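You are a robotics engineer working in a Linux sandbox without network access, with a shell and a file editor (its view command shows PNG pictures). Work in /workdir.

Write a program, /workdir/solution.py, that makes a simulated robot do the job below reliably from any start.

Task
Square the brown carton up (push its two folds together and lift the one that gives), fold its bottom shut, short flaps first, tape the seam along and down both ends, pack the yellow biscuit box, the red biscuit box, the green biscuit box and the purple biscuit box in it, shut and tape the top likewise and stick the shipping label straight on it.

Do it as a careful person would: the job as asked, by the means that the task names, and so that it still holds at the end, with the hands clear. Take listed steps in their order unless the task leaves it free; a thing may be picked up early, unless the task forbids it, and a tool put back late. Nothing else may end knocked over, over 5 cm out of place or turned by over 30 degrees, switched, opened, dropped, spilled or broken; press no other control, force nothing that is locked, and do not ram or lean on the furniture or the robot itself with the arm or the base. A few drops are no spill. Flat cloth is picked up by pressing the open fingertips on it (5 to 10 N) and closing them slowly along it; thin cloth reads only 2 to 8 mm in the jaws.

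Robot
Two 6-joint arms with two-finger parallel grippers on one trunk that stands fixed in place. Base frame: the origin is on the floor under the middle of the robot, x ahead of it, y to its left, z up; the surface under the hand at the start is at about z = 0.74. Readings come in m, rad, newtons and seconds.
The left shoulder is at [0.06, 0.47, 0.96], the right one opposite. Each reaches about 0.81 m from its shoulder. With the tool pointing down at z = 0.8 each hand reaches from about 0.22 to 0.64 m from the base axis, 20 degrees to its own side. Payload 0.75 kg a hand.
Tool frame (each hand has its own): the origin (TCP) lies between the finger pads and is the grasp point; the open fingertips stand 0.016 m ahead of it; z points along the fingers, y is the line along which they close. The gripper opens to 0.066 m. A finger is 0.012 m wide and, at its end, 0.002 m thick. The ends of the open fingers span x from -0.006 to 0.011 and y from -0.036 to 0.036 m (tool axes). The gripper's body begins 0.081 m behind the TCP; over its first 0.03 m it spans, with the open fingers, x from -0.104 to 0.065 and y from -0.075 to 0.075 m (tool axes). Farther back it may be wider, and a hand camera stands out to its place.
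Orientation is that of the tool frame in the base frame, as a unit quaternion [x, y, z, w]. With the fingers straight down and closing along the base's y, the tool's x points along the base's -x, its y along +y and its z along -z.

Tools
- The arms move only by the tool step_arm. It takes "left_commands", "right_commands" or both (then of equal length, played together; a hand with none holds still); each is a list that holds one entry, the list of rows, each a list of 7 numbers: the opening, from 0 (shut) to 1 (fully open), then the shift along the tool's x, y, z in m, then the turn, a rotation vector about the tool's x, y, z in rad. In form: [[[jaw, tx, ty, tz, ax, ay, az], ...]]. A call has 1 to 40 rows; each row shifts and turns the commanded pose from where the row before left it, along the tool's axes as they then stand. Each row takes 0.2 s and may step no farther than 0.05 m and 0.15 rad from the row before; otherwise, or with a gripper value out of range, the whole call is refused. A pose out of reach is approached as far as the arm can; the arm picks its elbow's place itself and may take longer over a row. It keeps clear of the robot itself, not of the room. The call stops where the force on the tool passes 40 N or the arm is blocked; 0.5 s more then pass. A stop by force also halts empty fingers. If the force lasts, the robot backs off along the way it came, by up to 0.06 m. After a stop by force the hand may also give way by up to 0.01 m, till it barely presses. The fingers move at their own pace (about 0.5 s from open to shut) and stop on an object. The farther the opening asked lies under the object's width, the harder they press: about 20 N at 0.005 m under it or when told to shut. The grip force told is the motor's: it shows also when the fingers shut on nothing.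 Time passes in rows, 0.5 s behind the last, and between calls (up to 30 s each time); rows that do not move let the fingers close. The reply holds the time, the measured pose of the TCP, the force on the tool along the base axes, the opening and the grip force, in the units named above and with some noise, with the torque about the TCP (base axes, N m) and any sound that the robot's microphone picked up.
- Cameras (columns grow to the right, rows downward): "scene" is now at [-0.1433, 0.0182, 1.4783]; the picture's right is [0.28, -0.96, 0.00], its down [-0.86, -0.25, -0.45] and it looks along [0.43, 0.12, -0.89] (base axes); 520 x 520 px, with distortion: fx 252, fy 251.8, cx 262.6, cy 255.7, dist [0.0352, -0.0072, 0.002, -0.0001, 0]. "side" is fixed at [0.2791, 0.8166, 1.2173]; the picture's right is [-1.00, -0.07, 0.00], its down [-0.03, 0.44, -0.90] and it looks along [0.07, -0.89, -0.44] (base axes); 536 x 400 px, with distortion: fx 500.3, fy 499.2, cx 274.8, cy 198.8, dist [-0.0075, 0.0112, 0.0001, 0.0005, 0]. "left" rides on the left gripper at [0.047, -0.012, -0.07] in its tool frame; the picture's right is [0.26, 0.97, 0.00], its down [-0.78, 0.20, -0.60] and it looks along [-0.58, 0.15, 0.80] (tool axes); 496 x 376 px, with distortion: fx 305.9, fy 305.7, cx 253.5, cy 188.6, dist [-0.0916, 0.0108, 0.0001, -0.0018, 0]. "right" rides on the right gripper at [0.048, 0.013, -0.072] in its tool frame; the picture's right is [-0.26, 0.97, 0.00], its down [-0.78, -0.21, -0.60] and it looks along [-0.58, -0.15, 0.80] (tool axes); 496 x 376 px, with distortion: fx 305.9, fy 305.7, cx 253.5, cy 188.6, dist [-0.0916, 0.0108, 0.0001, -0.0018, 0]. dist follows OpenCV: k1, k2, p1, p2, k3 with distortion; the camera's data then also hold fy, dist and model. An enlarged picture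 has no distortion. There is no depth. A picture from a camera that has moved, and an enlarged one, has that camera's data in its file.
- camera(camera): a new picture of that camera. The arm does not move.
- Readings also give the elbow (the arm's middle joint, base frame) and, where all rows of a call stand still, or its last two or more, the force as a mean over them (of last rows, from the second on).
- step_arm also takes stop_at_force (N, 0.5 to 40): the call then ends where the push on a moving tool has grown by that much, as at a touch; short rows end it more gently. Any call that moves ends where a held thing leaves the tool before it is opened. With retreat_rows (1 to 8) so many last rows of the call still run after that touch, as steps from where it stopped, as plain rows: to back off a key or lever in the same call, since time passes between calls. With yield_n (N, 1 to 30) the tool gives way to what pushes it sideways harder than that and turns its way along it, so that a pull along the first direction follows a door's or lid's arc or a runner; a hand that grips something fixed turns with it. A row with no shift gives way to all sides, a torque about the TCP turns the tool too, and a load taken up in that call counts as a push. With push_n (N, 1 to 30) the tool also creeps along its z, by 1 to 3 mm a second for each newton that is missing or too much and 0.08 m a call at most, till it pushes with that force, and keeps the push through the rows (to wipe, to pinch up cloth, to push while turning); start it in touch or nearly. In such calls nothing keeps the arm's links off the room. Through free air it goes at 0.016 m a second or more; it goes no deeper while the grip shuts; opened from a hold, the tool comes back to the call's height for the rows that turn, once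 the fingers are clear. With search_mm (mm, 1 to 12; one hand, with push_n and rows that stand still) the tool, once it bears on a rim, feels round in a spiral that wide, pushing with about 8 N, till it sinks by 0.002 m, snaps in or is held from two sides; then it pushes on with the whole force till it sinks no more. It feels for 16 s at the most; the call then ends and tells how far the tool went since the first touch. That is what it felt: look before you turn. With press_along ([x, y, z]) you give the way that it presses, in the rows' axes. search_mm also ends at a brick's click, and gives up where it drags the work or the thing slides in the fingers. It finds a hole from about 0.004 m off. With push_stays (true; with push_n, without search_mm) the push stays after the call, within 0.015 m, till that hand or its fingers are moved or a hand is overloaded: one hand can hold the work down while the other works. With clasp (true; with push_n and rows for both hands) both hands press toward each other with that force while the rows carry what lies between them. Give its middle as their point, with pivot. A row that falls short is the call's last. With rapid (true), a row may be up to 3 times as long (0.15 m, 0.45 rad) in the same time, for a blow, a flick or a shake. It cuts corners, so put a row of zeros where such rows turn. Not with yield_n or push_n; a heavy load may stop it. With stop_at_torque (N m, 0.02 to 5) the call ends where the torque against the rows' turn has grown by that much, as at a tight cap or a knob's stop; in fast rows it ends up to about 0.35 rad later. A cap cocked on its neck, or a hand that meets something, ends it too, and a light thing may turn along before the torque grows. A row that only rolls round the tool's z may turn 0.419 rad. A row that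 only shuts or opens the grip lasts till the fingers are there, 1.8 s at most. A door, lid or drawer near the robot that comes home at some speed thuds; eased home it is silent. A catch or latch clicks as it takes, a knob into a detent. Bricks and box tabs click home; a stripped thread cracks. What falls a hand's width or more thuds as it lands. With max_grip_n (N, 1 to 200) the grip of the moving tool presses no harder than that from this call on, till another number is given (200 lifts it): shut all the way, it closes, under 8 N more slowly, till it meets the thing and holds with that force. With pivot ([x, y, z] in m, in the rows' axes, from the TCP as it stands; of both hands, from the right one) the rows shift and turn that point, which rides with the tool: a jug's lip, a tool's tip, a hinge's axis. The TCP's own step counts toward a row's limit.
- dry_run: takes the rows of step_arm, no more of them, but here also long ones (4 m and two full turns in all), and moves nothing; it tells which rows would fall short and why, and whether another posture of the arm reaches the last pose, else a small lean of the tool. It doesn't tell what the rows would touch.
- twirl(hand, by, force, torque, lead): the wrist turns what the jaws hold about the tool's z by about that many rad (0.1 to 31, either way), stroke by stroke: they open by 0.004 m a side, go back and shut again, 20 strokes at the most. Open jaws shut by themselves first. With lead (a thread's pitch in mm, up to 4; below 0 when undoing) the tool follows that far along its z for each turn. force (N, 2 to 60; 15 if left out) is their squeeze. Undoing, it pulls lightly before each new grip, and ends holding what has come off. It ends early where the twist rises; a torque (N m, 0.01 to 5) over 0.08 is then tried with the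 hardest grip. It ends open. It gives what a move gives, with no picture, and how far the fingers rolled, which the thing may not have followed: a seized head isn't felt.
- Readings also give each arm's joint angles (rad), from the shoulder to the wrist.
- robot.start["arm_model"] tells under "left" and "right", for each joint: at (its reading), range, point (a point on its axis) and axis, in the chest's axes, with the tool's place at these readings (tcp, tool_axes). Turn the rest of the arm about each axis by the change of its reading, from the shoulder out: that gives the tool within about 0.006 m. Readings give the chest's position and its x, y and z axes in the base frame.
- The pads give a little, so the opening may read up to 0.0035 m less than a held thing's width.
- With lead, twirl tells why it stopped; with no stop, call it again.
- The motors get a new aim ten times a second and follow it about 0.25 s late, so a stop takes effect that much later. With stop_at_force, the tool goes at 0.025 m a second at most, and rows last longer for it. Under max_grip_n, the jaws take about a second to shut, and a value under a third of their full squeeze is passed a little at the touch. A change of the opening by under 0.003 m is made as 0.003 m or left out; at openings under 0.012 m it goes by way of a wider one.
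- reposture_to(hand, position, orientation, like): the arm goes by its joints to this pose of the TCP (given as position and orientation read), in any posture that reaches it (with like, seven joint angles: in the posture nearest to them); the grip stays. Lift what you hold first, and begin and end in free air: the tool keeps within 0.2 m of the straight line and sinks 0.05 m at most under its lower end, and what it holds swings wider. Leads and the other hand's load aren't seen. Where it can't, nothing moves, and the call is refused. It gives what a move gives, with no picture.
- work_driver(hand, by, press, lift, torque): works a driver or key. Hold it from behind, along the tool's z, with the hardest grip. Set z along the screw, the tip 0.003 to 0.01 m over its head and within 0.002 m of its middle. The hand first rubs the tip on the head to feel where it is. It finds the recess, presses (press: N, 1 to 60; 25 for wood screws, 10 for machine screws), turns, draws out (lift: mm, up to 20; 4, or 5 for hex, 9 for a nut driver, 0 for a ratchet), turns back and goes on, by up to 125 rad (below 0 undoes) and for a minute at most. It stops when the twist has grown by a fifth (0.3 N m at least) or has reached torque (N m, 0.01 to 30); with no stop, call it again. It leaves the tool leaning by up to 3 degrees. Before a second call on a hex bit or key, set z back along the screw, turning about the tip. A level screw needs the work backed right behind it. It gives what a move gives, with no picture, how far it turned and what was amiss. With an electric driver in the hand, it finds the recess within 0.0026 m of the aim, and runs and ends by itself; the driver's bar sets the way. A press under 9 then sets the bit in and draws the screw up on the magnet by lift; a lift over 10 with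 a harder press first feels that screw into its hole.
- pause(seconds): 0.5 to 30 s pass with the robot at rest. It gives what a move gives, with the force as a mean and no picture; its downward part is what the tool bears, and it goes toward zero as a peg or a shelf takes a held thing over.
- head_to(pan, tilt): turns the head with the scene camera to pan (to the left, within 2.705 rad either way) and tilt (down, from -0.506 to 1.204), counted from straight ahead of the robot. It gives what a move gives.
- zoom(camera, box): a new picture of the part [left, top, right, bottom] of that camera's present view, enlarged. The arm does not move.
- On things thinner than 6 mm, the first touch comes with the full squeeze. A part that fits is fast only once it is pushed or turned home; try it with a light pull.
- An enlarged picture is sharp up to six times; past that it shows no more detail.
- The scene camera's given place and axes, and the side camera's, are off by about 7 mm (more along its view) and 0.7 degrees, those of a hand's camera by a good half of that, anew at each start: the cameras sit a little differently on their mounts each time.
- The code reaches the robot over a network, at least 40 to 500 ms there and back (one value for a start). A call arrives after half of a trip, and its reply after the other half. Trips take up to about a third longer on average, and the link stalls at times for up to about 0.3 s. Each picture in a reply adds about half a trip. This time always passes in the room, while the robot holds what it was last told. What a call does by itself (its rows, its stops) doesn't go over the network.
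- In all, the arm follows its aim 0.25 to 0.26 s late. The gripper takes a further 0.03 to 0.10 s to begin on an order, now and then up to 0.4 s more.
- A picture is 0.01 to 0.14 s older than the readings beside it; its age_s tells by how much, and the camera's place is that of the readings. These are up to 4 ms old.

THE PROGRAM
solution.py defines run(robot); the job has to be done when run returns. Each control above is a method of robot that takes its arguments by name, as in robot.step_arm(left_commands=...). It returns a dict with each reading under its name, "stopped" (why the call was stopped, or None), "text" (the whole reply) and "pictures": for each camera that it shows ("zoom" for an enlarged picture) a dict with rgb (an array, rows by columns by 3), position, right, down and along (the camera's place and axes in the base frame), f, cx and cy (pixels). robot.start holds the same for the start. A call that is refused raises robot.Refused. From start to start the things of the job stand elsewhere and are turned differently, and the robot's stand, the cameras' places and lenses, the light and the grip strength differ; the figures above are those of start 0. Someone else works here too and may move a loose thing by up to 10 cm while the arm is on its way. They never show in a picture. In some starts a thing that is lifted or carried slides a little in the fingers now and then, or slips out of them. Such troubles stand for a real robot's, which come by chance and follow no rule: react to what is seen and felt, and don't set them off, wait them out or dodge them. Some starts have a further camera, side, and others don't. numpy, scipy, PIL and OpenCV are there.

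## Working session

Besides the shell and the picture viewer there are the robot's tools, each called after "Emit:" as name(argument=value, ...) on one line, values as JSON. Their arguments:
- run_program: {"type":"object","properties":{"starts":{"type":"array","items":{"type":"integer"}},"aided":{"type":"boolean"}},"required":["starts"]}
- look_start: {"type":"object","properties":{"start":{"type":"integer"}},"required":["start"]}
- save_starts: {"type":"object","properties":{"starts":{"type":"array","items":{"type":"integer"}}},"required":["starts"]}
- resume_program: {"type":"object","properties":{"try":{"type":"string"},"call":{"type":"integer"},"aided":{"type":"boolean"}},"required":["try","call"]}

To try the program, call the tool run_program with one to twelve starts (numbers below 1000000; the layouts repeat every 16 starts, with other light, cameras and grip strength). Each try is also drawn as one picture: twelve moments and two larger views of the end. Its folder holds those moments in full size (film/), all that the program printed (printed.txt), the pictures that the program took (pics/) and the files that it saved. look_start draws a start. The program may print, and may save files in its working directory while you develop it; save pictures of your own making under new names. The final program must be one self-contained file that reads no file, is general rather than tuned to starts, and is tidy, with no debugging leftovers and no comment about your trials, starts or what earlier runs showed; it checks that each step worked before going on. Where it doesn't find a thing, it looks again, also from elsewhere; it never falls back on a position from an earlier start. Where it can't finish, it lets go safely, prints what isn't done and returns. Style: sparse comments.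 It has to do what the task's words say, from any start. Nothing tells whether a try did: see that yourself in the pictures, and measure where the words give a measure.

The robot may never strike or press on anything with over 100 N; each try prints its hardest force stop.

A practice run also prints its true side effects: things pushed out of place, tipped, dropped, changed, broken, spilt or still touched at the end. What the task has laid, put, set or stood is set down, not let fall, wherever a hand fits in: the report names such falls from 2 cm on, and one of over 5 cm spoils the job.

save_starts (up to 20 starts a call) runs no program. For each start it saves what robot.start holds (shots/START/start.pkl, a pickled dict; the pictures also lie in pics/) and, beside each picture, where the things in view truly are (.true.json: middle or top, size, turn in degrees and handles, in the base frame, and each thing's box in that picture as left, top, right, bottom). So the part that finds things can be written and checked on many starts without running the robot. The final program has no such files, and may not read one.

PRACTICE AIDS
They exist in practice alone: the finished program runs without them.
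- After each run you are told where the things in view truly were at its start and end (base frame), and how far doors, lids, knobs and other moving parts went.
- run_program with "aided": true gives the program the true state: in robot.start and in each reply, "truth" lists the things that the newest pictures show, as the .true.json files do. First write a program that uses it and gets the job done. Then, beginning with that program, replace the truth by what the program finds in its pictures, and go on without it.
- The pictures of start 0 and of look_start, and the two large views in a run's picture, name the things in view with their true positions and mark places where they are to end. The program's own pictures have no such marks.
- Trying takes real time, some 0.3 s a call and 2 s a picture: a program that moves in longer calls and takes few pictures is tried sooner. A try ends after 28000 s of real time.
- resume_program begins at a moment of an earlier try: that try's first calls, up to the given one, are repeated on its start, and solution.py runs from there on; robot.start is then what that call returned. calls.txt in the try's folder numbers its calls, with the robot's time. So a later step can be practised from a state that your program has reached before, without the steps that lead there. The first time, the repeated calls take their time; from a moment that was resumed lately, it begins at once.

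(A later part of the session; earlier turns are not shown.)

```bash
cd /workdir && cat src/job.py
```

```text
SIGNS = (("left", 1), ("right", -1))
NOSE = np.array([0.243, 0, -0.029])
GRIP, SWING = 0.015, 43
UPSIDE_DOWN, RIGHT_WAY_UP = TABLE + WALL + FLAP, TABLE + WALL + 0.0015
GUN_WEIGHT = 3.6 * Z
# Ways to take a box: tilt, side tilt, yaw, offset along it and which end is which.
PACKING = ranked(lambda tilt, side, yaw, offset, end: abs(tilt - 18) + 1.2 * abs(side) + 1.2 * abs(yaw) - 600 * offset,
                 (18, 10, 25), (0, -8, 8, -15, 15), (0, -10, 10), (0.018, 0.011), (0, 180))
FETCHING = ranked(lambda tilt, side, yaw, offset, end: 0.3 * abs(tilt - 15) + 1.2 * abs(side) + 1.2 * abs(yaw) + 300 * abs(offset),
                  (15, 0, 25, 35), (0, -10, 10, -20, 20), (0, -12, 12), (0, -0.02, 0.02), (0, 180))


def leaning(outward, forward=0.0):
    """Fingers down and closing along y, the wrist leant to the left and toward the robot."""
    return turn(Y, -forward) @ turn(X, -outward) @ DOWN


def inward(s, pitch):
    """Fingers pointing in from the left (s = 1) or right end, closing across, the camera block on top."""
    return aim([0, -s * cos(pitch), -sin(pitch)], -s * X)


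def upright(R):
    return R if R[2, 0] < 0 else R @ turn(Z, 180)


HANGING = frame(aim([cos(SWING), 0, sin(SWING)], Y), [GRIP, 0, 0]) @ frame(None, [-0.004, 0, -0.012])


def gun_at(C, y, z, lean, x=0.0):
    """The gun travelling toward the carton's right end with its roller's middle at (x, y, z)."""
    G = np.column_stack([[0, -sin(lean), -cos(lean)], [0, cos(lean), -sin(lean)], X])
    return C @ frame(G, np.array([x, y, z]) - G @ ROLLER)


def body(C, flaps=0.0):
    """The standing carton as a block, with this much of its flaps above C."""
    return part(C, [0, 0, (TABLE - C[2, 3] + flaps) / 2], [2 * WIDE + 0.006, 2 * LONG + 0.006, C[2, 3] - TABLE + flaps])


def pincer(pitch, yaw, depth):
    """Fingertips at the origin, closing up and down."""
    R = turn(Z, yaw) @ aim([cos(pitch), 0, -sin(pitch)], Z)
    return tip_at(depth * unit(R[:, 2] * [1, 1, 0]), R)


def dabber(L, x, z):
    return L @ tip_at([x, 0, z], upright(aim([-cos(60), 0, -sin(60)], Y)))


def hold(grip):
    """A box in the tool's frame once it has lined up with the pads."""
    B = inv(grip)
    return frame(aim(B[:3, 2] * [1, 0, 1], np.sign(B[1, 1]) * Y), B[:3, 3] * [1, 0, 1])


def descent(T):
    return [shifted(T, 0.07 * Z - 0.02 * T[:3, 2]), shifted(T, 0.025 * Z), T]


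def has_room(hand, T, others):
    return (max(map(slack, postures(hand, T)), default=-1) > 0.04 and gap(hand_points(T, 1), others) > 0.004
            and gap(at(T, BODY), others) > 0.012 and best_posture(hand, descent(T))[0] > 0.04)


def grips(box, others, ways):
    """The hands that can take a box, each with its pose in the box's frame, best first."""
    hands = sorted(HANDS, key=lambda h: np.linalg.norm(box.T[:3, 3] - SHOULDER[h]))
    for tilt, side, yaw, offset, end in ways:
        depth = 0.0135 + 0.0002 * abs(side)
        grip = frame(turn(Z, end)) @ tip_at([offset, 0, box.half[2] - depth], turn(Z, yaw) @ turn(X, side) @ leaning(0, tilt))
        yield from ((hand, grip) for hand in hands if has_room(hand, box.T @ grip, others))


class Moves:
    """The hands' movements; with a rehearsal for a rig, they are only thought through."""

    def __init__(self, rig, sight):
        self.rig, self.sight, self.grip = rig, sight, HANGING

    def trial(self, floor):
        trial = copy.copy(self)
        trial.rig = Rehearsal(self.rig, floor)
        trial.sight = Foresight(trial.rig, self.sight)
        return trial

    def choose(self, step, choices):
        """The choice with which a step leaves most room and has fewest boxes in its way; early ones are preferred."""
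        best, merit, handicap = None, self.rig.floor, 0.0
        for choice in choices:
            handicap += 0.004 * (merit > 0.2)
            if merit + handicap >= 1:
                break
            trial = self.trial(merit + handicap)
            try:
                step(trial, *choice)
            except Failed:
                continue
            value = trial.rig.rating - handicap - 0.1 * len(trial.rig.in_the_way)
            if value > merit:
                best, merit = choice, value
        self.note(f"rated {step.__name__} {merit:.2f}", best)
        if best is None:
            raise Failed("the hands have no room for it")
        return best

    def perform(self, step, choices):
        return step(self, *self.choose(step, choices))

    def both(self, pose, *steps, **options):
        """Play pose(s, *step) with the left hand (s = 1) and the right."""
        return self.rig.move(*[[pose(s, *np.atleast_1d(step)) for step in steps] for _, s in SIGNS], **options)

    def enter_both(self, pose, *steps):
        for hand, s in SIGNS:
            self.rig.enter(hand, [pose(s, *np.atleast_1d(step)) for step in steps])

    def jaws(self, width, rest=1):
        self.rig.move(jaw={h: width for h in HANDS}, rest=rest)

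    def pinch_both(self):
        self.jaws(0, rest=2)
        self.note("pinched")
        for hand in HANDS:
            self.rig.check_grip(hand, "flap", 0.001, 0.005)

    def note(self, *what):
        pass

    def lift_off(self, hand):
        self.rig.go(hand, push=np.zeros(3))
        self.rig.go(hand, shifted(self.rig.goal(hand), 0.04 * Z), speed=0.1)

    def drag(self, F, goal, x, bulge):
        """Press two fingertips on the flat carton and slide it to goal."""
        def carton(share):
            return shifted(blend(F, goal, share), bulge * sin(180 * share) * Y)

        def finger(s, share, up=0.0):
            T = carton(share)
            return tip_at(at(T, [x, 0.11 * s - WIDE, 0.009 + up]), T[:3, :3] @ leaning(6 * s, 6))

        for share in (1, 0.7, 0.4):
            self.rig.fits(part(carton(share), [0, -WIDE, 0.005], [0.227, 0.325, 0.01]))
        self.jaws(0, rest=0)
        self.enter_both(finger, (0, 0.07), 0, 0.5, 1, (1, 0.07))
        self.sight.confirm("carton")
        self.both(finger, (0, 0.015), rest=1)
        self.rig.settle(*HANDS, within=0.002)
        self.both(finger, 0, speed=0.04, push=dict.fromkeys(HANDS, -7 * Z), rest=1)
        self.both(finger, 0.25, 0.5, 0.75, 1, speed=0.05, spin=0.25, rest=2)
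        self.both(finger, (1, 0.015), speed=0.05, push=dict.fromkeys(HANDS, 0 * Z))
        self.both(finger, (1, 0.07))

    def crack_open(self, F, heights, x=0.0, forward=0):
        """Push the two folds together with the fingertips and lift the right one."""
        rig = self.rig

        def fold(s, push, left_z, right_z):
            if s > 0:
                return F @ tip_at([x, LONG - push, left_z], leaning(28, forward), -0.0015)
            return F @ tip_at([0, -LONG - 2 * WIDE + push, right_z], leaning(-14), -0.033)

        rig.move(jaw={"left": 0, "right": 1})
        self.enter_both(fold, (-0.012, 0.1, 0.1), (-0.012, 0, 0))
        self.sight.confirm("carton")
        self.both(fold, (-0.012, 0.02, 0.02), rest=1)
        rig.settle(*HANDS, within=0.002)
        self.both(fold, (-0.012, -0.004, -0.004), speed=0.04, rest=1)
        table = [at(inv(F) @ rig.pose(h), [0, side, TIP])[2] for h, side in zip(HANDS, (-0.0015, -0.033))]
        low, high = np.add(table, heights)
        self.both(fold, (-0.01, low, high), speed=0.03, rest=1)
        rig.settle(*HANDS, within=0.0007)
        for push, lift in ((0.004, 0), (0.007, 0.008), (0.01, 0.02), (0.018, 0.025), (0.026, 0.03)):
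            self.both(fold, (push, low + 0.2 * push, high + lift), speed=0.03)
        self.note(f"push {push} {np.round(table, 4)}")
        return table

    def square(self, F, travel, x, forward):
        """Open the carton, turn its end walls well past upright and let them spring back; it moves right by travel."""
        rig = self.rig
        table = self.crack_open(F, (0.001, 0.0077), x, forward)

        def shift(angle):
            return travel * (1 - cos(min(angle, 90)))

        def stop(angle, push=0.008):
            up = np.interp(angle, (55, 100), (0, 0.05))
            p = [x, LONG - shift(angle) - push - up * cos(angle), table[0] + 0.002 + up * sin(angle)]
            return F @ tip_at(p, leaning(np.interp(angle, (45, 85, 110), (28, 46, 58)), max(forward, 200 * up)), -0.0015)

        def notch(angle):
            push, press, lean = (np.interp(angle, (20, 70, 95), v) for v in ((0.014, 0.01, 0.006), (0, 0, 0.006), (14, 14, 0)))
            p = [0, -LONG - shift(angle) - 2 * WIDE * cos(angle) + push, table[1] + 0.004 + 2 * WIDE * sin(angle) - press]
            return F @ tip_at(p, leaning(-lean), -0.033)

        rig.move(stop(20, 0.014), notch(20), speed=0.03, rest=1)
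        rig.fits(part(F, [0, -travel, 0.07], [0.227, 0.21, 0.14]))
        self.note("20")
        for angles in ((30, 45), (60, 75), (82, 88), (95, 102), (108, 113)):
            rig.move([stop(a) for a in angles], [notch(a) for a in angles], speed=0.05, rest=1)
            self.note(f"{angles}")
        away = rig.goal("left")
        rig.move(left=[shifted(away, F[:3, :3] @ d) for d in ([0, 0.03, 0.01], [0, 0.07, 0.09], [-0.03, 0.12, 0.17])], speed=0.12)
        self.note("away")
        rig.move(right=[notch(a) for a in (120, 127, 132)], speed=0.05, rest=1)
        self.note("over")
        rig.pause(6)
        rig.move(right=[shifted(rig.goal("right"), F[:3, :3] @ d) for d in ([0, -0.01, 0.07], [0, -0.12, 0.13])], speed=0.08)
        self.rig.park()
        return F @ frame(None, [0, -travel, 0])

    def stand(self, K, C, pitch=41):
        """Take the lying carton by the short flaps at its near end and stand it with that end up."""
        rig = self.rig
        end = C @ frame(np.column_stack([Y, X, -Z]), [0, 0, -WALL / 2])
        R = aim([0, -cos(pitch), sin(pitch)], X)
        R = R if R[1, 0] < 0 else R @ turn(Z, 180)

        def carton(share, up):
            T = blend(K, end, share)
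            if up:
                T[2, 3] = TABLE + up + (end[2, 3] - TABLE) * sin(90 * share) + 0.07 * cos(90 * share) + 0.02 * sin(180 * share)
            return T

        def pinch(s, share, back=0.0, up=0.0):
            return carton(share, up) @ tip_at(np.array([s * (LONG + 0.0015), 0.011, -0.092]) - back * R[:, 2], R)

        way = [(v, 0, 0.012) for v in np.linspace(0, 1, 12)] + [(1,)]
        self.jaws(0.7, rest=0)
        self.enter_both(pinch, (0, 0.06, 0.07), (0, 0.05), (0,), *way)
        self.sight.confirm("carton")
        self.both(pinch, (0, 0.05), rest=1)
        rig.settle(*HANDS, within=0.002)
        self.both(pinch, (0,), speed=0.06, rest=1)
        self.pinch_both()
        for share in np.linspace(0, 1, 6):
            rig.fits(part(carton(share, 0.012), [0, 0, (end[2, 3] - TABLE - 0.1135) / 2], [0.206, 0.14, end[2, 3] - TABLE + 0.1135]))
        self.both(pinch, *way[:-1], speed=0.1)
        self.both(pinch, (1,), speed=0.04, rest=1)

    def let_go_stood(self, C, *hands):
        self.rig.move(jaw={h: 0.6 for h in hands}, push={h: np.zeros(3) for h in hands}, rest=2)
        self.rig.move(**{h: [C @ tip_at([0.005, s * LONG, up], leaning(0, tilt)) for up, tilt in ((0.07, -35), (0.11, -10))]
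                         for h, s in SIGNS if h in hands}, speed=0.12)

    def flare(self, C):
        """While the left hand holds the carton down, bend its far flap outward to make room for packing."""
        rig = self.rig

        def pinch(angle, back=0.0):
            R = upright(inward(-1, 45))
            return C @ frame(turn(Y, angle), [WIDE, 0, 0]) @ tip_at(np.array([0.0015, -0.035, 0.05]) - back * R[:, 2], R)

        bend = [pinch(a) for a in np.linspace(0, 75, 7)]
        rig.go("right", jaw=0.5)
        rig.enter("right", [pinch(0, 0.05)] + bend + [pinch(40, 0.05)])
        rig.settle("right", within=0.002)
        rig.move(right=bend[0], speed=0.06, push={"left": -10 * Z}, rest=1)
        rig.go("right", jaw=0, rest=2)
        rig.check_grip("right", "flap", 0.001, 0.005)
        rig.fits(part(C, [0.03, 0, 0.03], [0.2, 0.206, 0.07]))
        rig.go("right", bend, spin=0.4, rest=1)
        self.note("bent")
        rig.pause(15)
        rig.go("right", [pinch(55), pinch(40)], spin=0.4, rest=1)
        rig.go("right", jaw=0.4, rest=1)
        rig.go("right", pinch(40, 0.05), speed=0.1)

    def short_flaps(self, C):
        """Fold both short flaps far in and hold them until their creases have set."""
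        def finger(s, angle, r=0.05, up=0.0):
            p = [0, s * (LONG + 0.0015 - r * sin(angle)), r * cos(angle) - 0.0035 + up]
            return C @ tip_at(p, leaning(s * np.interp(angle, (30, 80, 100, 140), (12.5, 17, 17, 12.5)), 8))

        self.jaws(0, rest=0)
        self.enter_both(finger, (-30, 0.06, 0.06), (-30, 0.06), (90,), (146,))
        self.sight.confirm("carton")
        self.both(finger, (-30, 0.06), rest=1)
        self.rig.settle(*HANDS, within=0.002)
        self.both(finger, (0, 0.054), 30, 55, 80, 100, 120, 140, 150, speed=0.08, rest=1)
        self.note("short over")
        self.rig.pause(30)
        self.rig.pause(20)
        self.both(finger, 120, 100, 80, 55, (55, 0.05, 0.07), speed=0.1)

    def long_flaps(self, C, flare, middle, goal, far=86, rest=45):
        """Pinch the long flaps at opposite ends, slide the carton to middle, bend them to far and slide it on to goal."""
        def carton(share):
            return blend(C, middle, share) if share <= 1 else blend(middle, goal, share - 1)

        def pinch(s, angle, share=1.0, back=0.0, up=0.0):
            R = upright(inward(s, 31.5))
            angle = max(angle, -flare if s < 0 else 0)
            T = shifted(carton(share), up * Z) @ frame(turn(Y, s * angle), [-s * WIDE, 0, 0])
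            return T @ tip_at(np.array([-s * 0.0015, s * 0.08, 0.045]) - back * R[:, 2], R)

        start = -flare
        slide = [(0, v, 0, 0.004) for v in np.linspace(0, 1, 5)] + [0]
        bend = list(np.linspace(0, far, 9))
        ease = list(np.linspace(far, rest, 4))
        onward = [(rest, v, 0, 0.003) for v in np.linspace(1, 2, 5)] * (middle is not goal) + [(rest, 2)]
        self.jaws(0.6, rest=0)
        self.enter_both(pinch, (start, 0, 0.06, 0.04), (start, 0, 0.05), (start, 0), (start / 2, 0), *slide, *bend, *ease, *onward, (rest, 2, 0.05))
        self.sight.confirm("carton")
        self.both(pinch, (start, 0, 0.05), rest=1)
        self.rig.settle(*HANDS, within=0.002)
        self.both(pinch, (start, 0), speed=0.08, rest=1)
        self.pinch_both()
        self.both(pinch, (start / 2, 0), (0, 0), spin=0.4)
        for share in (0.5, 1, 1.5, 2):
            self.rig.fits(body(carton(share), 0.05))
        self.both(pinch, *slide, speed=0.08, spin=0.3, rest=1)
        self.note("slid")
        self.both(pinch, *bend, spin=0.4, rest=1)
        self.note("bent")
        self.rig.pause(25)
        self.both(pinch, *ease, spin=0.4, rest=1)
        self.both(pinch, *onward, speed=0.08, spin=0.3, rest=1)
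        self.jaws(0.4)
        self.both(pinch, (rest, 2, 0.05), (rest, 2, 0.06, 0.05), speed=0.1)

    def press_shut(self, C, pitch=35, yaw=0):
        """Press both long flaps flat with the left hand's open fingers."""
        rig = self.rig
        path = [C @ tip_at([0, 0.04, z], upright(turn(Z, yaw) @ inward(1, pitch))) for z in (0.085, 0.06, 0.012, 0.005)]
        rig.move(jaw={"left": 1.0})
        rig.enter("left", path)
        self.sight.confirm("carton")
        rig.place(left=path[1], within=0.002)
        rig.go("left", path[2], speed=0.05, push=-7 * Z)
        rig.move(jaw={"left": 0.65}, rest=1)
        rig.go("left", path[3], push=-18 * Z, rest=1)
        self.note("pressed")

    def gun_way(self, G, steps=((0, 8), (10, 7), (20, 5), (30, 4), (40, 2), (50, 1))):
        """From the grip on the lying gun up an arc about its nose; steps pair its rise with the hand's lean."""
        grip = np.array([GRIP, 0, 0])
        return [G @ frame(leaning(0, lean), NOSE + turn(Y, rise) @ (grip - NOSE) - leaning(0, lean) @ PINCH) for rise, lean in steps]

    def take_gun(self, G):
        """Lift the gun so that it hangs from the fingers, and swing it to their near side."""
        rig = self.rig
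        way = self.gun_way(G)
        rig.move(jaw={"right": 0.7})
        rig.enter("right", [shifted(way[0], 0.12 * Z)] + way)
        self.sight.confirm("gun")
        for name in GUN_PIECES:
            rig.room.pop(name, None)
        rig.place(right=shifted(way[0], 0.04 * Z), within=0.002)
        rig.place(right=way[0], speed=0.08)
        rig.go("right", way[0], jaw=0, rest=2)
        rig.check_grip("right", "tape gun", 0.017, 0.026)
        rig.load["right"] = gun_blocks(inv(way[0]) @ G)[:1]
        del self.sight.seen["gun"]
        rig.go("right", way, speed=0.08, push=GUN_WEIGHT / 2)
        high = [way[-1][0, 3] - 0.06, way[-1][1, 3], 1.06]
        rig.go("right", [frame(G[:3, :3] @ DOWN, high)], speed=0.08, push=GUN_WEIGHT, rest=2)
        self.note("hanging")
        rig.go("right", [frame(turn(Z, 25) @ leaning(0, a), [0.34, high[1], 1.13]) for a in (25, SWING + 28, SWING)], speed=0.1, spin=0.4, rest=2)
        self.grip = HANGING
        self.note("swung")

    def return_gun(self, G):
        """Lean the gun forward, stand it on its nose and lay it down."""
        rig = self.rig
        way = self.gun_way(G, ((55, SWING + 32), (50, SWING + 20), (45, 45), (40, 25), (30, 12), (20, 8), (10, 8), (0, 8)))
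        high = shifted(way[0], 0.11 * Z)
        rig.go("right", [frame(G[:3, :3] @ leaning(0, SWING), high[:3, 3]), high], speed=0.1, spin=0.4, rest=2)
        self.note("swung back")
        rig.go("right", way[0], speed=0.08, rest=1)
        self.note("nose")
        rig.go("right", way[:4], speed=0.08, spin=0.4, push=GUN_WEIGHT / 2, rest=1)
        self.note("half")
        rig.go("right", way[4:], speed=0.08, push=np.zeros(3), rest=1)
        self.note("laid")
        rig.move(jaw={"right": 0.8}, rest=1)
        rig.load["right"] = []
        rig.room.update(zip(GUN_PIECES, gun_blocks(G)))
        self.sight.seen["gun"] = gun_parts(G)
        rig.go("right", shifted(rig.goal("right"), 0.13 * Z))

    def hold_aside(self, C, pitch=36, yaw=55, roll=0):
        """Pin the carton down by its near edge, clear of the seam."""
        rig = self.rig
        path = [C @ tip_at([-0.042, 0.02, z], upright(turn(Z, yaw) @ inward(1, pitch)) @ turn(Z, roll)) for z in (0.04, 0.008, 0.003)]
        self.lift_off("left")
        rig.move(jaw={"left": 0})
        rig.enter("left", path)
        rig.settle("left", within=0.002)
        rig.go("left", path[1], speed=0.05)
        rig.go("left", path[2], push=-22 * Z, rest=1)
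        self.note("pinned")

    def grip_on_gun(self):
        self.rig.check_grip("right", "tape gun", 0.017, 0.03)
        H = self.sight.held_gun(self.grip)
        self.rig.load["right"] = gun_blocks(inv(H))
        return H

    def roll(self, C, H, *steps, **options):
        self.rig.go("right", [gun_at(C, *step) @ H for step in steps], **{"speed": 0.04, "rest": 1, **options})
        self.note(f"{steps[-1]}")

    def poise(self, C, *steps, **options):
        """Carry the gun through free air, see how it hangs and set its roller right; returns the grip."""
        H = self.grip
        self.rig.go("right", [gun_at(C, *step) @ H for step in steps], **{"speed": 0.1, "spin": 0.5, "rest": 1, **options})
        H = self.grip = self.grip_on_gun()
        self.rig.place(right=gun_at(C, *steps[-1]) @ H, speed=0.06, within=0.002)
        self.note(f"poised {steps[-1]}")
        return H

    def tack(self, C):
        self.grip = self.grip_on_gun()
        H = self.poise(C, (-0.16, 0.07, -12), (-0.04, 0.045, -10))
        self.roll(C, H, (-0.025, 0.03, -10), (-0.025, 0.016, -8))
        self.roll(C, H, (-0.025, 0.012, -8), push=-4 * Z)
        self.roll(C, H, (-0.085, 0.012, -8))
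        self.roll(C, H, (-0.085, 0.03, -10), push=GUN_WEIGHT)
        self.roll(C, H, (-0.15, 0.09, -20), speed=0.08)

    def strip(self, C):
        """Lay one strip up the left end, along the seam and down the right end, and cut it."""
        rig, along = self.rig, C[:3, 1]
        self.grip = self.grip_on_gun()
        self.poise(C, (0, 0.07, -20), (0.145, 0.05, -20))
        H = self.poise(C, (0.145, 0, -15), (0.135, -0.038, -8), speed=0.06)
        self.roll(C, H, (0.1, -0.038, -4), (0.08, -0.038, 0), (0.06, -0.038, 3))
        self.roll(C, H, (0.06, -0.02, 3), (0.06, -0.004, 3))
        H = self.poise(C, (0.115, -0.004, -6), (0.12, 0.03, -8), (0.1, 0.035, -8), speed=0.05)
        self.roll(C, H, (0.088, 0.028, -6), (0.088, 0.012, -4), push=-6 * Z)
        self.roll(C, H, (-0.09, 0.012, -10))
        self.roll(C, H, (-0.095, 0.028, -15), push=GUN_WEIGHT)
        self.poise(C, (-0.115, 0.04, -40), (-0.13, 0.035, -60), (-0.135, 0.03, -80))
        H = self.poise(C, (-0.13, -0.006, -80), speed=0.06)
        y = -0.115
        for _ in range(4):
            rig.move(right=gun_at(C, y, -0.006, -80) @ H, push={"right": GUN_WEIGHT + 6 * along, "left": -22 * Z - 4 * along}, speed=0.04, rest=1)
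            self.note(f"bear {y:.3f}")
            ahead = -rig.lag("right") @ along
            if ahead < 0.003:
                break
            y += ahead
        self.roll(C, H, (y, -0.027, -80))
        rig.move(right=gun_at(C, y - 0.025, -0.025, -80) @ H, push={"right": GUN_WEIGHT, "left": -22 * Z}, speed=0.04)
        self.roll(C, H, (-0.2, 0.03, -55), speed=0.08)

    def slide(self, C, goal):
        """Clasp the end walls between the open fingertips and slide the carton to goal."""
        def clasp(s, share, back=0.0, up=0.0):
            return blend(C, goal, share) @ tip_at([0.018, s * (LONG + 0.002 + back), up - 0.016], upright(inward(s, 9)))

        def squeeze(T, force):
            return {hand: -s * force * T[:3, 1] for hand, s in SIGNS}

        self.jaws(0.9, rest=0)
        self.enter_both(clasp, (0, 0.03, 0.08), (0, 0.02), 0, 0.5, 1, (1, 0.03, 0.06))
        self.sight.confirm("carton")
        self.both(clasp, (0, 0.02), speed=0.1, rest=1)
        self.rig.settle(*HANDS, within=0.002)
        self.both(clasp, 0, speed=0.04, push=squeeze(C, 10), rest=1)
        for share in (0.5, 1):
            self.rig.fits(body(blend(C, goal, share)))
        self.both(clasp, 0.25, 0.5, 0.75, 1, speed=0.08, spin=0.3, push=squeeze(goal, 10), rest=1)
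        self.both(clasp, (1, 0.02), speed=0.05, push=squeeze(goal, 0))
        self.both(clasp, (1, 0.04, 0.03))

    def lay_down(self, C, x, pitch):
        """Clasp the end walls between three fingertips and tip the carton onto its far wall, its middle at x."""
        def carton(share, up=0.0):
            z = TABLE + up + (WIDE + 0.0035) * sin(90 * share) + (WALL / 2 + FLAP) * cos(90 * share)
            return flat(C[0, 3] + share * (x - C[0, 3]), C[1, 3], z, yaw_of(C)) @ frame(turn(Y, 90 * share))

        def clasp(s, share, back=0.0, up=0.0):
            B = carton(share, up)
            R = C[:3, :3] @ turn(Y, 0 if s > 0 else 90 * share - 45) @ upright(inward(s, pitch))
            return tip_at(at(B, [-0.046 if s > 0 else -0.036, s * (LONG + 0.002 + back), 0.005]), R)

        def squeeze(force):
            return {hand: -s * force * C[:3, 1] for hand, s in SIGNS}

        roll = [(v, 0, 0.008 * min(1, 5 * v, 5 - 5 * v)) for v in np.linspace(0, 1, 11)]
        self.rig.move(jaw={"left": 0, "right": 0.85})
        self.enter_both(clasp, (0, 0.03, 0.06), (0, 0.02), *roll, (1, 0.03, 0.06))
        self.sight.confirm("carton")
        self.both(clasp, (0, 0.02), speed=0.1, rest=1)
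        self.rig.settle(*HANDS, within=0.002)
        self.both(clasp, 0, speed=0.04, push=squeeze(11), rest=1)
        self.note("clasped")
        for share in (0.3, 0.6, 1):
            self.rig.fits(part(carton(share), [0, 0, -FLAP / 2], [0.14, 0.206, WALL + FLAP]))
        self.both(clasp, *roll[1:], speed=0.08, spin=0.4, rest=1)
        self.note("rolled")
        self.both(clasp, (1, 0.02), speed=0.05, push=squeeze(0))
        self.both(clasp, (1, 0.04, 0.08))
        return flat(x, C[1, 3], TABLE, yaw_of(C))

    def pick(self, name, hand, grip):
        rig, box = self.rig, self.rig.room[name]
        way = descent(box.T @ grip)
        self.rig.park(OTHER[hand])
        rig.go(hand, jaw=1.0)
        rig.enter(hand, way)
        self.sight.confirm(name)
        del rig.room[name], self.sight.seen[name]
        rig.place(**{hand: way[1]}, speed=0.1)
        rig.go(hand, way[2], speed=0.06, rest=1)
        rig.go(hand, jaw=0, rest=1)
        self.note(f"gripped {name}")
        rig.check_grip(hand, f"{name} box", 2 * box.half[1] - 0.006, 2 * box.half[1] + 0.004)
        rig.load[hand], self.taken_at = [Block(hold(grip), 2 * box.half, name)], box.T @ inv(hold(grip))
        rig.go(hand, way[::-1], speed=0.1)

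    def put_down(self, hand, T):
        """Set the held box down on the table with the hand at T."""
        rig, (box,) = self.rig, self.rig.load[hand]
        way = descent(shifted(T, (TABLE + 0.002 - at(T, box.points())[:, 2].min()) * Z))
        rig.enter(hand, way)
        rig.settle(hand, within=0.002)
        rig.check_grip(hand, f"{box.colour} box", 0.025, 0.055)
        rig.go(hand, way, speed=0.08, rest=1)
        rig.go(hand, jaw=1.0, rest=1)
        rig.load[hand] = []
        rig.go(hand, way[::-1], speed=0.1)

    def put_in(self, hand, C, ys, floor, lean):
        """Lower the held box at the first of ys, slide it through the others and let go."""
        rig, (box,) = self.rig, self.rig.load[hand]

        def held(y, up=0.0):
            R = C[:3, :3] @ turn(Z, 60 * y) @ turn(X, 400 * y) @ leaning(0, lean)
            P = box.points() @ R.T
            middle = at(C, [0.017, y, 0]) - (R @ box.T[:3, 3] @ C[:3, 0]) * C[:3, 0] - TIP * (R[:, 2] @ C[:3, 1]) * C[:3, 1]
            return frame(R, [*middle[:2], TABLE + floor + 0.003 + up - P[:, 2].min()])

        def shaft(y):
            inner = np.clip(y, -0.03, 0.03)
            return [held(inner, 0.18 - floor), held(inner, 0.06), held(y, 0.02), held(y)]

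        way = shaft(ys[0]) + [held(y) for y in ys[1:]]
        rig.enter(hand, way)
        rig.settle(hand, within=0.002)
        rig.check_grip(hand, f"{box.colour} box", 0.025, 0.055)
        rig.go(hand, way, speed=0.08, rest=1)
        self.note("down")
        rig.go(hand, jaw=(2 * box.half[1] + 0.0107) / 0.066, rest=1)
        rig.load[hand] = []
        rig.go(hand, shaft(ys[-1])[::-1], speed=0.1)

    def peel(self, L, pitch, yaw):
        """Pinch the label's free end and lift it off the feeder."""
        rig = self.rig
        way = [L @ flat(-0.033 - back, 0, up, 0) @ pincer(pitch, yaw, depth) for back, up, depth in
               ((0, 0.005, -0.035), (0, 0.005, 0), (0.01, 0.022, 0), (0.03, 0.07, 0))]
        rig.go("left", jaw=0.45)
        rig.enter("left", way)
        self.sight.confirm("feeder")
        rig.room.pop("label", None)
        rig.settle("left")
        rig.go("left", way[1], speed=0.05, rest=1)
        rig.go("left", jaw=0, rest=2)
        rig.go("left", way[2:], speed=0.035, rest=1)
        self.note("peeled")
        rig.check_grip("left", "label", 0.0002, 0.002)

    def lay_label(self, goal, pitch, yaw):
        """Lower the label about its far end, pin that down with the right hand and let go."""
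        rig = self.rig

        def pinch(rise, up=0.0, depth=0.0):
            return aimed @ flat(0.045 - 0.078 * cos(rise), 0, 0.078 * sin(rise) + up, 0) @ pincer(pitch - 5, yaw, depth)

        aimed = goal
        rig.enter("left", [pinch(32, 0.015), pinch(7), pinch(7, 0.06, -0.09)])
        rig.settle("left")
        hanging = goal @ frame(None, [0.045, 0, 0.015]) @ frame(turn(Y, 32)) @ frame(None, [-0.045, 0, 0])
        aimed = hanging @ inv(self.sight.loose_label(hanging, (0.005, 0.005, 5))) @ goal
        rig.go("right", jaw=0.45)
        rig.enter("right", [dabber(goal, 0.06, 0.06), dabber(goal, 0.028, 0)])
        rig.place(left=pinch(32, 0.015))
        rig.go("left", [pinch(rise) for rise in (32, 25, 18, 12, 7)], speed=0.03, rest=1)
        self.note("laid")
        rig.place(right=dabber(goal, 0.028, 0.015), speed=0.1)
        rig.go("right", dabber(goal, 0.028, 0), speed=0.03, push=-6 * Z, rest=2)
        rig.go("left", pinch(7, 0.003), jaw=0.15, rest=1)
        rig.go("left", pinch(7, 0.006, -0.03), speed=0.03, rest=1)
        rig.go("left", pinch(7, 0.06, -0.09), speed=0.1)
        self.rig.park("left")
        for along in (0.0, -0.03):
            rig.go("right", shifted(rig.goal("right"), 0.012 * Z), speed=0.05, push=np.zeros(3))
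            rig.place(right=dabber(goal, along, 0.012), speed=0.06, within=0.002)
            rig.go("right", dabber(goal, along, 0), speed=0.03, push=-6 * Z, rest=2)
        rig.go("right", shifted(rig.goal("right"), 0.05 * Z), speed=0.05, push=np.zeros(3))
```

```bash
cd /workdir && cat src/plan.py && cat src/dev.py
```

```text
def apart(A, B):
    """The distance between two places of the carton, a degree counting as two millimetres."""
    return np.linalg.norm((A - B)[:2, 3]) + 0.002 * abs(wrap(yaw_of(A) - yaw_of(B)))


class Job(Moves):
    """The steps of the job; each looks first, so it can be begun again after a mishap."""

    def __init__(self, rig, sight):
        super().__init__(rig, sight)
        self.C, self.flaps, self.packed, self.needed = None, OPEN, [], []

    def prepare(self):
        """Find the things, and use them to measure the true geometry of both arms."""
        rig, sight = self.rig, self.sight
        rig.room["unknown"] = Block(flat(0.45, 0, TABLE + 0.04, 0), [0.55, 1.4, 0.08])
        self.jaws(1.0, rest=0)
        self.rig.park()
        sight.align_head()
        self.survey()
        del rig.room["unknown"]
        before, middle, shots = dict(sight.seen), at(self.C, [0.09, -0.05, 0.01]), {}
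        for hand, s in SIGNS:
            shots[hand] = [sight.shoot(hand, q) for q in sight.lookouts(hand, middle + 0.04 * s * Y)]
            self.rig.park(hand)
        self.survey()
        things = [b for name, parts in sight.seen.items() for a, b in zip(before[name], parts) if apart(a.T, b.T) < 0.01]
        for hand, arm in rig.arms.items():
            sight.align_hand(hand, shots[hand], things, middle)
            arm.goal = pose_for(hand, arm.q)

    def survey(self):
        self.G = self.sight.gun()
        self.sight.label()
        for name in BISCUITS:
            self.sight.biscuit(name)
        self.C = self.sight.flat_carton(self.C)
        self.sight.surroundings()

    def look(self, C=None, flaps=None):
        self.C, self.flaps = self.sight.standing(self.C if C is None else C, self.flaps if flaps is None else flaps)
        return self.C

    def watch(self):
        """Look for the boxes again that are no longer where they were."""
        for name in BISCUITS:
            try:
                self.sight.confirm(name)
            except (Failed, KeyError):
                self.sight.biscuit(name)

    def recover(self):
        """After a mishap: stop pushing, put down what is still held and take the hands away."""
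        rig = self.rig
        with suppress(Failed):
            rig.move(push=dict.fromkeys(HANDS, 0 * Z), rest=2)
        for hand in HANDS:
            if rig.opening(hand) < 0.012 or rig.arms[hand].jaw > 0:
                rig.load[hand] = []
        for hand in sorted(HANDS, key=lambda h: bool(rig.load[h])):
            with suppress(Failed):
                if not rig.load[hand]:
                    rig.go(hand, jaw=max(0.4, rig.arms[hand].jaw), rest=2)
                    rig.go(hand, shifted(rig.goal(hand), 0.02 * Z - 0.05 * rig.goal(hand)[:3, 2]), speed=0.08)
                else:
                    rig.go(hand, shifted(rig.goal(hand), 0.05 * Z), speed=0.08)
            with suppress(Failed):
                if rig.load[hand] and rig.load[hand][0].colour:
                    self.put_down(hand, self.taken_at)
                elif rig.load[hand]:
                    self.put_gun_back()
                rig.park(hand)

    def around(self, *but):
        return [block for name, block in self.rig.room.items() if name not in but]

    def make_room(self, *work):
        """Think the work through, and set aside the boxes that stand in its way."""
        for _ in BISCUITS:
            trial = self.trial(self.rig.floor)
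            for step in work:
                step(trial)
            self.needed = self.needed + trial.rig.swept
            if not trial.rig.in_the_way:
                return
            for name in sorted(trial.rig.in_the_way):
                self.set_aside(name, trial.rig.room["carton"])

    def set_aside(self, name, carton):
        """Move a box to the nearest free place from which it can be packed into carton."""
        box, others, needed = self.sight.biscuit(name), self.around(name), np.vstack(self.needed)
        ways, fixed = list(islice(grips(box, others, FETCHING), 6)), self.around(*BISCUITS)
        places = ranked(lambda x, y, yaw: np.hypot(x - box.T[0, 3], y - box.T[1, 3]) + 0.001 * abs(yaw),
                        steps(0.24, 0.6, 0.01), steps(-0.3, 0.36, 0.01), (0, -30, 30, -60, 60, 90))
        for x, y, yaw in places:
            there = Block(flat(x, y, box.T[2, 3], yaw), 2 * box.half, name)
            if gap(there.points(), others, False) > 0.01 and there.gap(needed) > 0.012 and any(grips(there, fixed + [carton], PACKING[:24])):
                for (hand, grip), end in product(ways, (0, 180)):
                    T = there.T @ frame(turn(Z, end)) @ inv(hold(grip))
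                    if has_room(hand, T, others):
                        self.note("aside", name, hand, x, y, yaw)
                        self.pick(name, hand, grip)
                        self.put_down(hand, T)
                        self.sight.last[name][:3] = x, y, yaw
                        self.rig.park(hand)
                        self.sight.biscuit(name)
                        return
        raise Failed(f"there is no free place for the {name} box")

    def square_up(self):
        def open_up(job, F):
            job.rig.fits(part(F, [0, -WIDE, 0.005], [0.227, 0.325, 0.01]))
            usual = np.clip(F[1, 3] + 0.1, 0.02, 0.12)
            ways = ranked(lambda travel, hand: abs(travel - usual) + abs(hand[0]) + 0.002 * hand[1],
                          (0.03, 0.06, 0.09, 0.12), ((0, 0), (-0.025, 0), (-0.025, 15), (-0.025, 28)))
            job.C = job.perform(Job.square, [(F, travel, *hand) for travel, hand in ways])

        def bring(job, goal):
            job.perform(Job.drag, [(F, goal, x, bulge) for bulge in (0, 0.015, 0.03, -0.015) for x in (0, 0.03, 0.06, 0.09) if at(F, [x, -WIDE, 0])[0] > 0.26])
            job.rig.park()

        def rehearse(job, goal):
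            open_up(job, goal)
            if apart(goal, F) > 0.01:
                bring(job, goal)
            job.bottom_up()

        F = self.C = self.sight.flat_carton(self.C)
        goals = [flat(x, F[1, 3] + dy, TABLE, yaw) for x, dy, yaw in product((0.335, 0.32, 0.35, 0.308), steps(-0.06, 0.09, 0.01), (0, -6))]
        goals.sort(key=lambda T: apart(T, F) + 2 * abs(T[0, 3] - 0.335) + 0.004 * abs(yaw_of(T)))
        goal, = self.choose(rehearse, [(T,) for T in [F] * bool(abs(yaw_of(F)) < 9 and 0.3 < F[0, 3] < 0.36) + goals])
        for _ in range(3):
            if apart(goal, F) > 0.01:
                bring(self, goal)
                F = self.C = self.sight.flat_carton(goal)
        open_up(self, F)
        self.C, angle = self.sight.lying(self.C, 82)
        if angle < 60:
            raise Failed("the carton did not stay open")

    def stand_up(self, bottom, places, then):
        """Stand the lying carton at the first place that leaves room for what follows."""
        def stand(job, C, pitch):
            job.stand(lying_frame(F, angle), C, pitch)
            then(job, C)

        F, angle = self.sight.lying(self.C, 85, bottom)
        self.perform(stand, [(C, pitch) for C in places for pitch in (41, 35)])

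    def bottom_up(self):
        def let_go(job, C):
            job.let_go_stood(C, *HANDS)
            job.rig.park()
            job.look(C, OPEN)

        self.stand_up(OPEN, [flat(x, y, UPSIDE_DOWN, 0) for x, y in ranked(lambda x, y: abs(x - 0.305) + abs(y + 0.025), (0.29, 0.305, 0.32), steps(-0.085, 0.02, 0.015))], let_go)

    def fold(self):
        """Fold the upper flaps, short ones first, and leave the carton where it can be taped."""
        def fold_long(job, D):
            middles = [D] + [flat(x, y, C[2, 3], yaw) for x, y, yaw in ranked(
                lambda x, y, yaw: abs(y - D[1, 3]) - 0.002 * yaw, (0.35,), steps(-0.1, 0.1, 0.025), (20, 5))]
            job.perform(Job.long_flaps, [(C, max(0, -job.flaps[0]), middle, D) for middle in middles])
            job.rig.park()
            job.look(D, (45, 85, 45, 85))

        def rehearse(job, D):
            job.C = D
            job.tape()
            fold_long(job, D)

        for _ in range(3):
            if min(self.flaps[1::2]) > 76:
                break
            self.short_flaps(self.look())
            self.rig.park()
            self.look(flaps=(self.flaps[0], 85, self.flaps[2], 85))
        else:
            raise Failed("the short flaps spring back")
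        C = self.C
        usual = 0.37 if C[2, 3] < UPSIDE_DOWN else 0.32
        places = ranked(lambda x, y, yaw: abs(x - usual) + abs(y + 0.03) + 0.002 * abs(yaw - 30),
                        usual + steps(-0.012, 0.024, 0.012), steps(-0.075, 0.015, 0.015), (30, 24, 36))
        fold_long(self, *self.choose(rehearse, [(flat(x, y, C[2, 3], yaw),) for x, y, yaw in places[:30]]))
        if min(self.flaps[::2]) < 28:
            raise Failed("the long flaps did not fold")

    def tape(self):
        def pin_and_strip(job, pitch, yaw):
            job.hold_aside(job.C, pitch, yaw)
            job.strip(job.look())

        C, G = self.look(), self.sight.gun()
        self.G = self.G if np.linalg.norm(at(G, ROLL) - at(self.G, ROLL)) < 0.04 else G
        self.perform(Job.press_shut, [(C, pitch, yaw) for yaw in (0, 8, -8, 15, -15, 25) for pitch in (35, 28, 42, 48)])
        self.look(flaps=SHUT)
        self.take_gun(G)
        self.tack(self.C)
        self.perform(pin_and_strip, [(pitch, yaw) for pitch in (36, 30, 42) for yaw in (70, 55, 85)])
        self.put_gun_back()
        self.lift_off("left")
        self.rig.park()
        self.look()
        if min(self.flaps[::2]) < 80:
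            raise Failed("the tape does not hold the flaps")

    def put_gun_back(self):
        middle = at(self.G, [0.093, 0, 0])
        self.perform(Job.return_gun, [(motion(middle, -0.015, 0, 0, 0, 0, yaw) @ self.G,) for yaw in (0, -5, -10, 5, -15)])

    def tip_over(self):
        def tip(job, D, pitch):
            job.slide(C, D)
            job.rig.park()
            job.C = job.lay_down(job.look(D), 0.335, pitch)
            job.rig.park()

        def rehearse(job, D, pitch):
            tip(job, D, pitch)
            job.top_up()

        C = self.look()
        places = ranked(lambda x, y, yaw, pitch: abs(x - 0.335) + abs(y + 0.01) + 0.004 * abs(yaw) + 0.01 * pitch,
                        (0.335, 0.32), steps(-0.13, 0.11, 0.02), (0, -8, 8), (6, 10))
        tip(self, *self.choose(rehearse, [(flat(x, y, C[2, 3], yaw), pitch) for x, y, yaw, pitch in places]))
        self.sight.lying(self.C, 90, SHUT)

    def top_up(self):
        def flare(job, C):
            job.let_go_stood(C, "right")
            job.flare(job.look(C, OPEN))
            job.let_go_stood(job.C, "left")
            job.rig.park()
            job.look(flaps=(-40, 0, 0, 0))
            job.rig.in_the_way |= {name for name in BISCUITS if not any(grips(job.rig.room[name], job.around(*BISCUITS), FETCHING))}

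        self.stand_up(SHUT, [flat(x, y, RIGHT_WAY_UP, 0) for x, y in ranked(lambda x, y: abs(x - 0.275) + abs(y + 0.015), (0.275, 0.29), steps(-0.06, 0.03, 0.015))], flare)

    def pack(self):
        def awkwardness(way):
            return np.abs(np.abs(way[2][:3, 2]) - [sin(18), 0, cos(18)]).sum()

        self.needed = [np.zeros((1, 3))]
        while len(self.packed) < len(BISCUITS):
            C, (ys, floor) = self.look(), SLOTS[len(self.packed)]
            boxes = {name: self.sight.biscuit(name) for name in BISCUITS if name not in self.packed}
            ways = [(name, *way) for name, box in boxes.items() for way in islice(grips(box, self.around(name), PACKING), 1)]
            if not ways:
                self.set_aside(max(boxes, key=lambda name: any(grips(boxes[name], self.around(name), FETCHING))), self.rig.room["carton"])
                continue
            name, hand, grip = min(ways, key=awkwardness)
            self.note("packing", name, hand, np.round(grip[:3, 2], 2))
            self.pick(name, hand, grip)
            self.perform(Job.put_in, [(hand, C, ys, floor, lean) for lean in (18, 22, 14)])
            self.packed = self.packed + [name]
            self.rig.park(hand)

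    def stick_label(self):
        def stick(job, goal, pitch, yaw):
            job.peel(L, pitch, yaw)
            job.lay_label(goal, pitch, yaw)

        C, L = self.look(), self.sight.label()
        ways = ranked(lambda x, pitch, yaw: 100 * x + abs(pitch - 30) + abs(yaw), (-0.033, 0.033), (30, 24, 36, 42), steps(-60, 30, 15))
        self.perform(stick, [(C @ flat(x, 0, 0.003, -90), pitch, yaw) for x, pitch, yaw in ways])
        self.rig.park()


SLOTS = (((0.053,), 0.0065), ((-0.016, 0.02, 0.007), 0.0065), ((-0.054,), 0.0065), ((0.003,), 0.038))
WORK = {"finding the things": Job.prepare, "squaring the carton": Job.square_up, "standing it bottom up": Job.bottom_up, "folding the bottom": Job.fold,
        "taping the bottom": Job.tape, "tipping it over": Job.tip_over, "standing it top up": Job.top_up, "packing the boxes": Job.pack,
        "folding the top": Job.fold, "taping the top": Job.tape, "sticking the label on": Job.stick_label}


def run(robot):
    rig = Rig(robot)
    carry_out(Job(rig, Sight(rig)), 0)


def carry_out(job, first):
    names, work = list(WORK), list(WORK.values())
    packing = work.index(Job.pack)
    for n in range(first, len(work)):
        for attempt in range(4):
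            job.note("step", n, attempt)
            try:
                if 0 < n < packing:
                    job.watch()
                    job.make_room(*work[n:packing if n == 1 else n + 1])
                work[n](job)
                break
            except (Failed, job.rig.robot.Refused) as trouble:
                why = str(trouble)
                job.note("trouble", trouble)
                job.recover()
        else:
            print(f"Stopped because {why}. Not done: {', '.join(names[n:])}.")
            return
    print("Done.")


import json, pickle, os, sys, types, traceback, time
np.set_printoptions(precision=4, suppress=True, linewidth=220)
_LOG = open("log.txt", "w")
TRUTH, CALLS, OPT = {}, [0], {"watch": False}
def log(*a):
    print(*a, file=_LOG, flush=True)
def fmt(c):
    if isinstance(c, np.ndarray) and c.shape == (4, 4): return '(%.3f %.3f %.0f)' % tuple(place_of(c))
    if isinstance(c, (tuple, list, np.ndarray)): return '[' + ' '.join(map(fmt, c)) + ']'
    return '%.3g' % c if isinstance(c, (float, np.floating)) else str(c)
def mm(v): return '[' + ' '.join('%.0f' % (1000 * x) for x in v) + ']'
class Counter:
    def __init__(self, robot):
        self._r, self.start, self.Refused = robot, robot.start, robot.Refused
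    def __getattr__(self, k):
        f = getattr(self._r, k)
        def call(**kw):
            CALLS[0] += 1
            r = f(**kw)
            if k in ("zoom", "camera") and "truth" in r:
                TRUTH.clear(); TRUTH.update({t["name"].replace("brown carton ", "").replace(" biscuit box", ""): t for t in r["truth"]})
            hs = " ".join(l for l in r["text"].split("\n") if l.startswith("heard"))
            if r.get("stopped"): log(f"!! {CALLS[0]} {k}", r["stopped"][:100], hs)
            elif hs: log(f"   {CALLS[0]}", hs[:100])
            if k == "step_arm":
                extra = [l for l in r["text"].split("\n") if l.strip() and not l.startswith(("time_s", "left_", "right_", "chest", "head", "left joints", "right joints", "truth", "heard", "stop"))]
                if extra: log(f"?? {CALLS[0]}", str(extra)[:250])
            return r
        return call
def true_box():
    t = TRUTH
    th = [t[k]["now"] if k != "back wall" else 180 - t[k]["now"] for k in ("right wall", "left wall", "back wall") if k in t]
    th = th[0] if th else 90.0
    c, s = cos(th), sin(th)
    o = np.array([-0.067 * c, 0.067 * s, 0])
    loc = {"left wall": (0.1 - 0.134 * c, 0.134 * s, 0), "right wall": (-0.1, 0, 0), "back wall": (-0.1 - 0.134 * c, 0.134 * s, 0)}
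    for e, sg in (("bottom", -1), ("top", 1)):
        loc.update({f"front {e} flap": (0, -0.0015, sg * 0.0455), f"back {e} flap": (-0.134 * c, 0.134 * s + 0.0015, sg * 0.0455),
                    f"left {e} flap": (0.1015 - 0.067 * c, 0.067 * s, sg * 0.042), f"right {e} flap": (-0.1015 - 0.067 * c, 0.067 * s, sg * 0.042)})
    A, B = [], []
    for k, p in loc.items():
        if k in t: A.append(np.array(p) - o); B.append(t[k]["pivot"])
        if k in t and k.endswith("wall"): A.append(np.array(p) - o - 0.06 * Z); B.append(t[k]["pivot"] + 0.06 * np.array(t[k]["axis"]))
    if "brown carton" in t: A.append(np.array([0, -0.0015, 0]) - o); B.append(t["brown carton"]["centre"])
    A, B = np.array(A), np.array(B); assert len(A) >= 3
    R = Rot.align_vectors(B - B.mean(0), A - A.mean(0))[0].as_matrix()
    return frame(R, B.mean(0) - R @ A.mean(0)), th
def true_carton():
    try: K, th = true_box()
    except Exception: return "?"
    p = at(K, [0.067 * cos(th), -0.067 * sin(th), 0]) if abs(K[2, 2]) < 0.5 else K[:3, 3]
    fl = " ".join(f"{k[0]}{k.split()[1][0]}{v['now']:.0f}" for k, v in sorted(TRUTH.items(), key=lambda kv: kv[0].split()[1:] + [kv[0]]) if k.endswith("flap") and abs(v["now"]) > 3)
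    fl = fl.replace("bb90 ", "").replace("fb90 ", "").replace("lb90 ", "").replace("rb90", "")
    tilt = min(np.degrees(np.arccos(min(1, abs(K[2, k])))) for k in (1, 2))
    return f"{p[0]:.3f} {p[1]:.3f} {wrap(yaw_of(K) - 90, 180):.0f} th{th:.0f}" + (f" tilt{tilt:.0f} z{K[2, 3]:.3f}" if tilt > 2 else "") + " " + fl
def true_gun(rig):
    g = TRUTH["red tape gun"]; h = np.array(g["handles"][0]); d = np.array(g["centre"]) - h
    return frame(Rot.align_vectors([unit(d), rig.pose("right")[:3, 1]], [unit([0.093, 0.017, 0]), Y], weights=[100, 1])[0].as_matrix(), h)
_fit, LAST = fit, []
def fit(views, model, guess, doubt, screens=()):
    x, share = _fit(views, model, guess, doubt, screens); LAST.append((views[0], model(*x), screens, share)); del LAST[:-40]
    return x, share
def overlay(name, v, parts, screens):
    im = np.clip(v.rgb * 130, 0, 255).astype(np.uint8).copy()
    for u, w in v.outline(parts, screens)[2]: cv2.circle(im, (int(round(u)), int(round(w))), 1, (0, 255, 255), -1)
    cv2.imwrite(f"v{CALLS[0]:04d}_{name.replace(' ', '_')}.jpg", im[..., ::-1])
def sight_note(self, name, *w):
    if name in HANDS: return log("  align", name, *map(fmt, w))
    x, share, t = w[0], w[1], ""
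    for v, parts, screens, s in LAST[::-1]:
        if s == share: overlay(name, v, parts, screens); break
    if name.startswith("confirm"):
        if share > 0.45 and np.hypot(*x[:2]) < 0.004: return
    elif name == "carton": t = true_carton()
    elif name in TRUTH:
        b = TRUTH[name]; e = x[:2] - b["centre"][:2]; a = wrap(x[2] - b["yaw"], 180); t = f"err {mm(e)} {a:.0f}"
        if np.linalg.norm(e) < 0.003 and abs(a) < 4 and share > 0.6: return
    elif name == "gun" and "red tape gun" in TRUTH:
        g = TRUTH["red tape gun"]; t = f"err {mm(x[:2] - at(flat(*g['handles'][0], g['yaw']), ROLL)[:2])} {x[2] - g['yaw']:.0f}"
    elif name in ("feeder", "label") and "shipping label" in TRUTH:
        b = TRUTH["shipping label"]; t = f"true {b['centre']} {b['yaw']} {b['tilt']}"
    elif name == "held":
        if "red tape gun" not in TRUTH: return
        G = true_gun(self.rig); E = LAST[-1][1][3].T[:3, 3]; H = inv(self.rig.pose("right")) @ G
        return log(f"  {CALLS[0]} held {share:.2f} err", mm(E - at(G, ROLLER)), "psi", round(np.degrees(np.arctan2(H[0, 0], H[2, 0]))))
    log(f"  {CALLS[0]} see {name}", fmt(x), f"{share:.2f}", *w[2:], t)
Sight.note = sight_note
def job_note(self, tag, *w):
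    rig = self.rig
    if isinstance(rig, Rehearsal): return
    if tag == "step":
        log(f"## step {w[0]} {list(WORK)[w[0]]} try {w[1]} call {CALLS[0]} t={rig.reply['time_s']:.0f} real={time.time() - T0:.0f}")
        if not w[1]: checkpoint(self, w[0])
        if w[0] >= OPT.get("stop", 99) or w[1] >= OPT.get("tries", 9): raise SystemError("stop")
    elif tag == "trouble":
        log("!! TROUBLE", CALLS[0], str(w[0])[:110], [f.name for f in traceback.extract_tb(w[0].__traceback__)[1:] if f.name not in ("play", "move", "go", "both", "perform")])
        peek(self, "trouble")
    elif w or tag.startswith("rated"):
        if not tag.endswith("1.00") or "rehearse" in tag: log("  " + tag, *map(fmt, w))
    else:
        out = [f"  {CALLS[0]} {tag}: lag"] + [mm(rig.lag(h)) for h in HANDS] + ["o", *[round(1000 * rig.opening(h), 1) for h in HANDS]]
        if OPT["watch"]:
            peek(self, tag); out += [true_carton()]
            if "red tape gun" in TRUTH and TRUTH["red tape gun"]["centre"][2] > 0.78:
                D = inv(self.C) @ true_gun(rig); out += ["roller", mm(at(D, ROLLER)), "lean", round(np.degrees(np.arctan2(-D[1, 0], -D[2, 0])))]
            log(*out)
Moves.note = job_note
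def peek(job, tag, size=0.26):
    if "scene" not in job.sight.grey: return
    v = job.sight.zoom(np.array([0.36, -0.04, 0.86]), size)
    cv2.imwrite(f"v{CALLS[0]:04d}_{''.join(c for c in tag if c.isalpha())[:10]}.jpg", np.clip(v.rgb * 130, 0, 255).astype(np.uint8)[..., ::-1])
def as_module():
    m = types.ModuleType(Rig.__module__); m.__dict__.update(globals()); sys.modules[Rig.__module__] = m
def checkpoint(job, n):
    robot = job.rig.robot; job.rig.robot = job.sight.robot = None
    pickle.dump((CALLS[0], n, job, dict(FAULTS)), open(f"cp{n}.pkl", "wb")); job.rig.robot = job.sight.robot = robot
T0 = time.time()
def run(robot):
    import warnings; warnings.simplefilter('ignore')
    as_module(); OPT.update(OPTIONS); robot = Counter(robot)
    try:
        if OPT.get("cp"):
            CALLS[0], n, job, faults = pickle.load(open("/workdir/runs/" + OPT["cp"], "rb")); FAULTS.update(faults); job.rig.robot = job.sight.robot = robot
        else:
            rig = Rig(robot); job, n = Job(rig, Sight(rig)), 0
        OPT.get("main", carry_out)(job, n)
        peek(job, "end", 0.15); log("## end", CALLS[0], true_carton(), f"real={time.time() - T0:.0f}")
    except Exception as e:
        log("!! CRASH", repr(e), [(f.name, f.lineno) for f in traceback.extract_tb(e.__traceback__)[1:]])
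```

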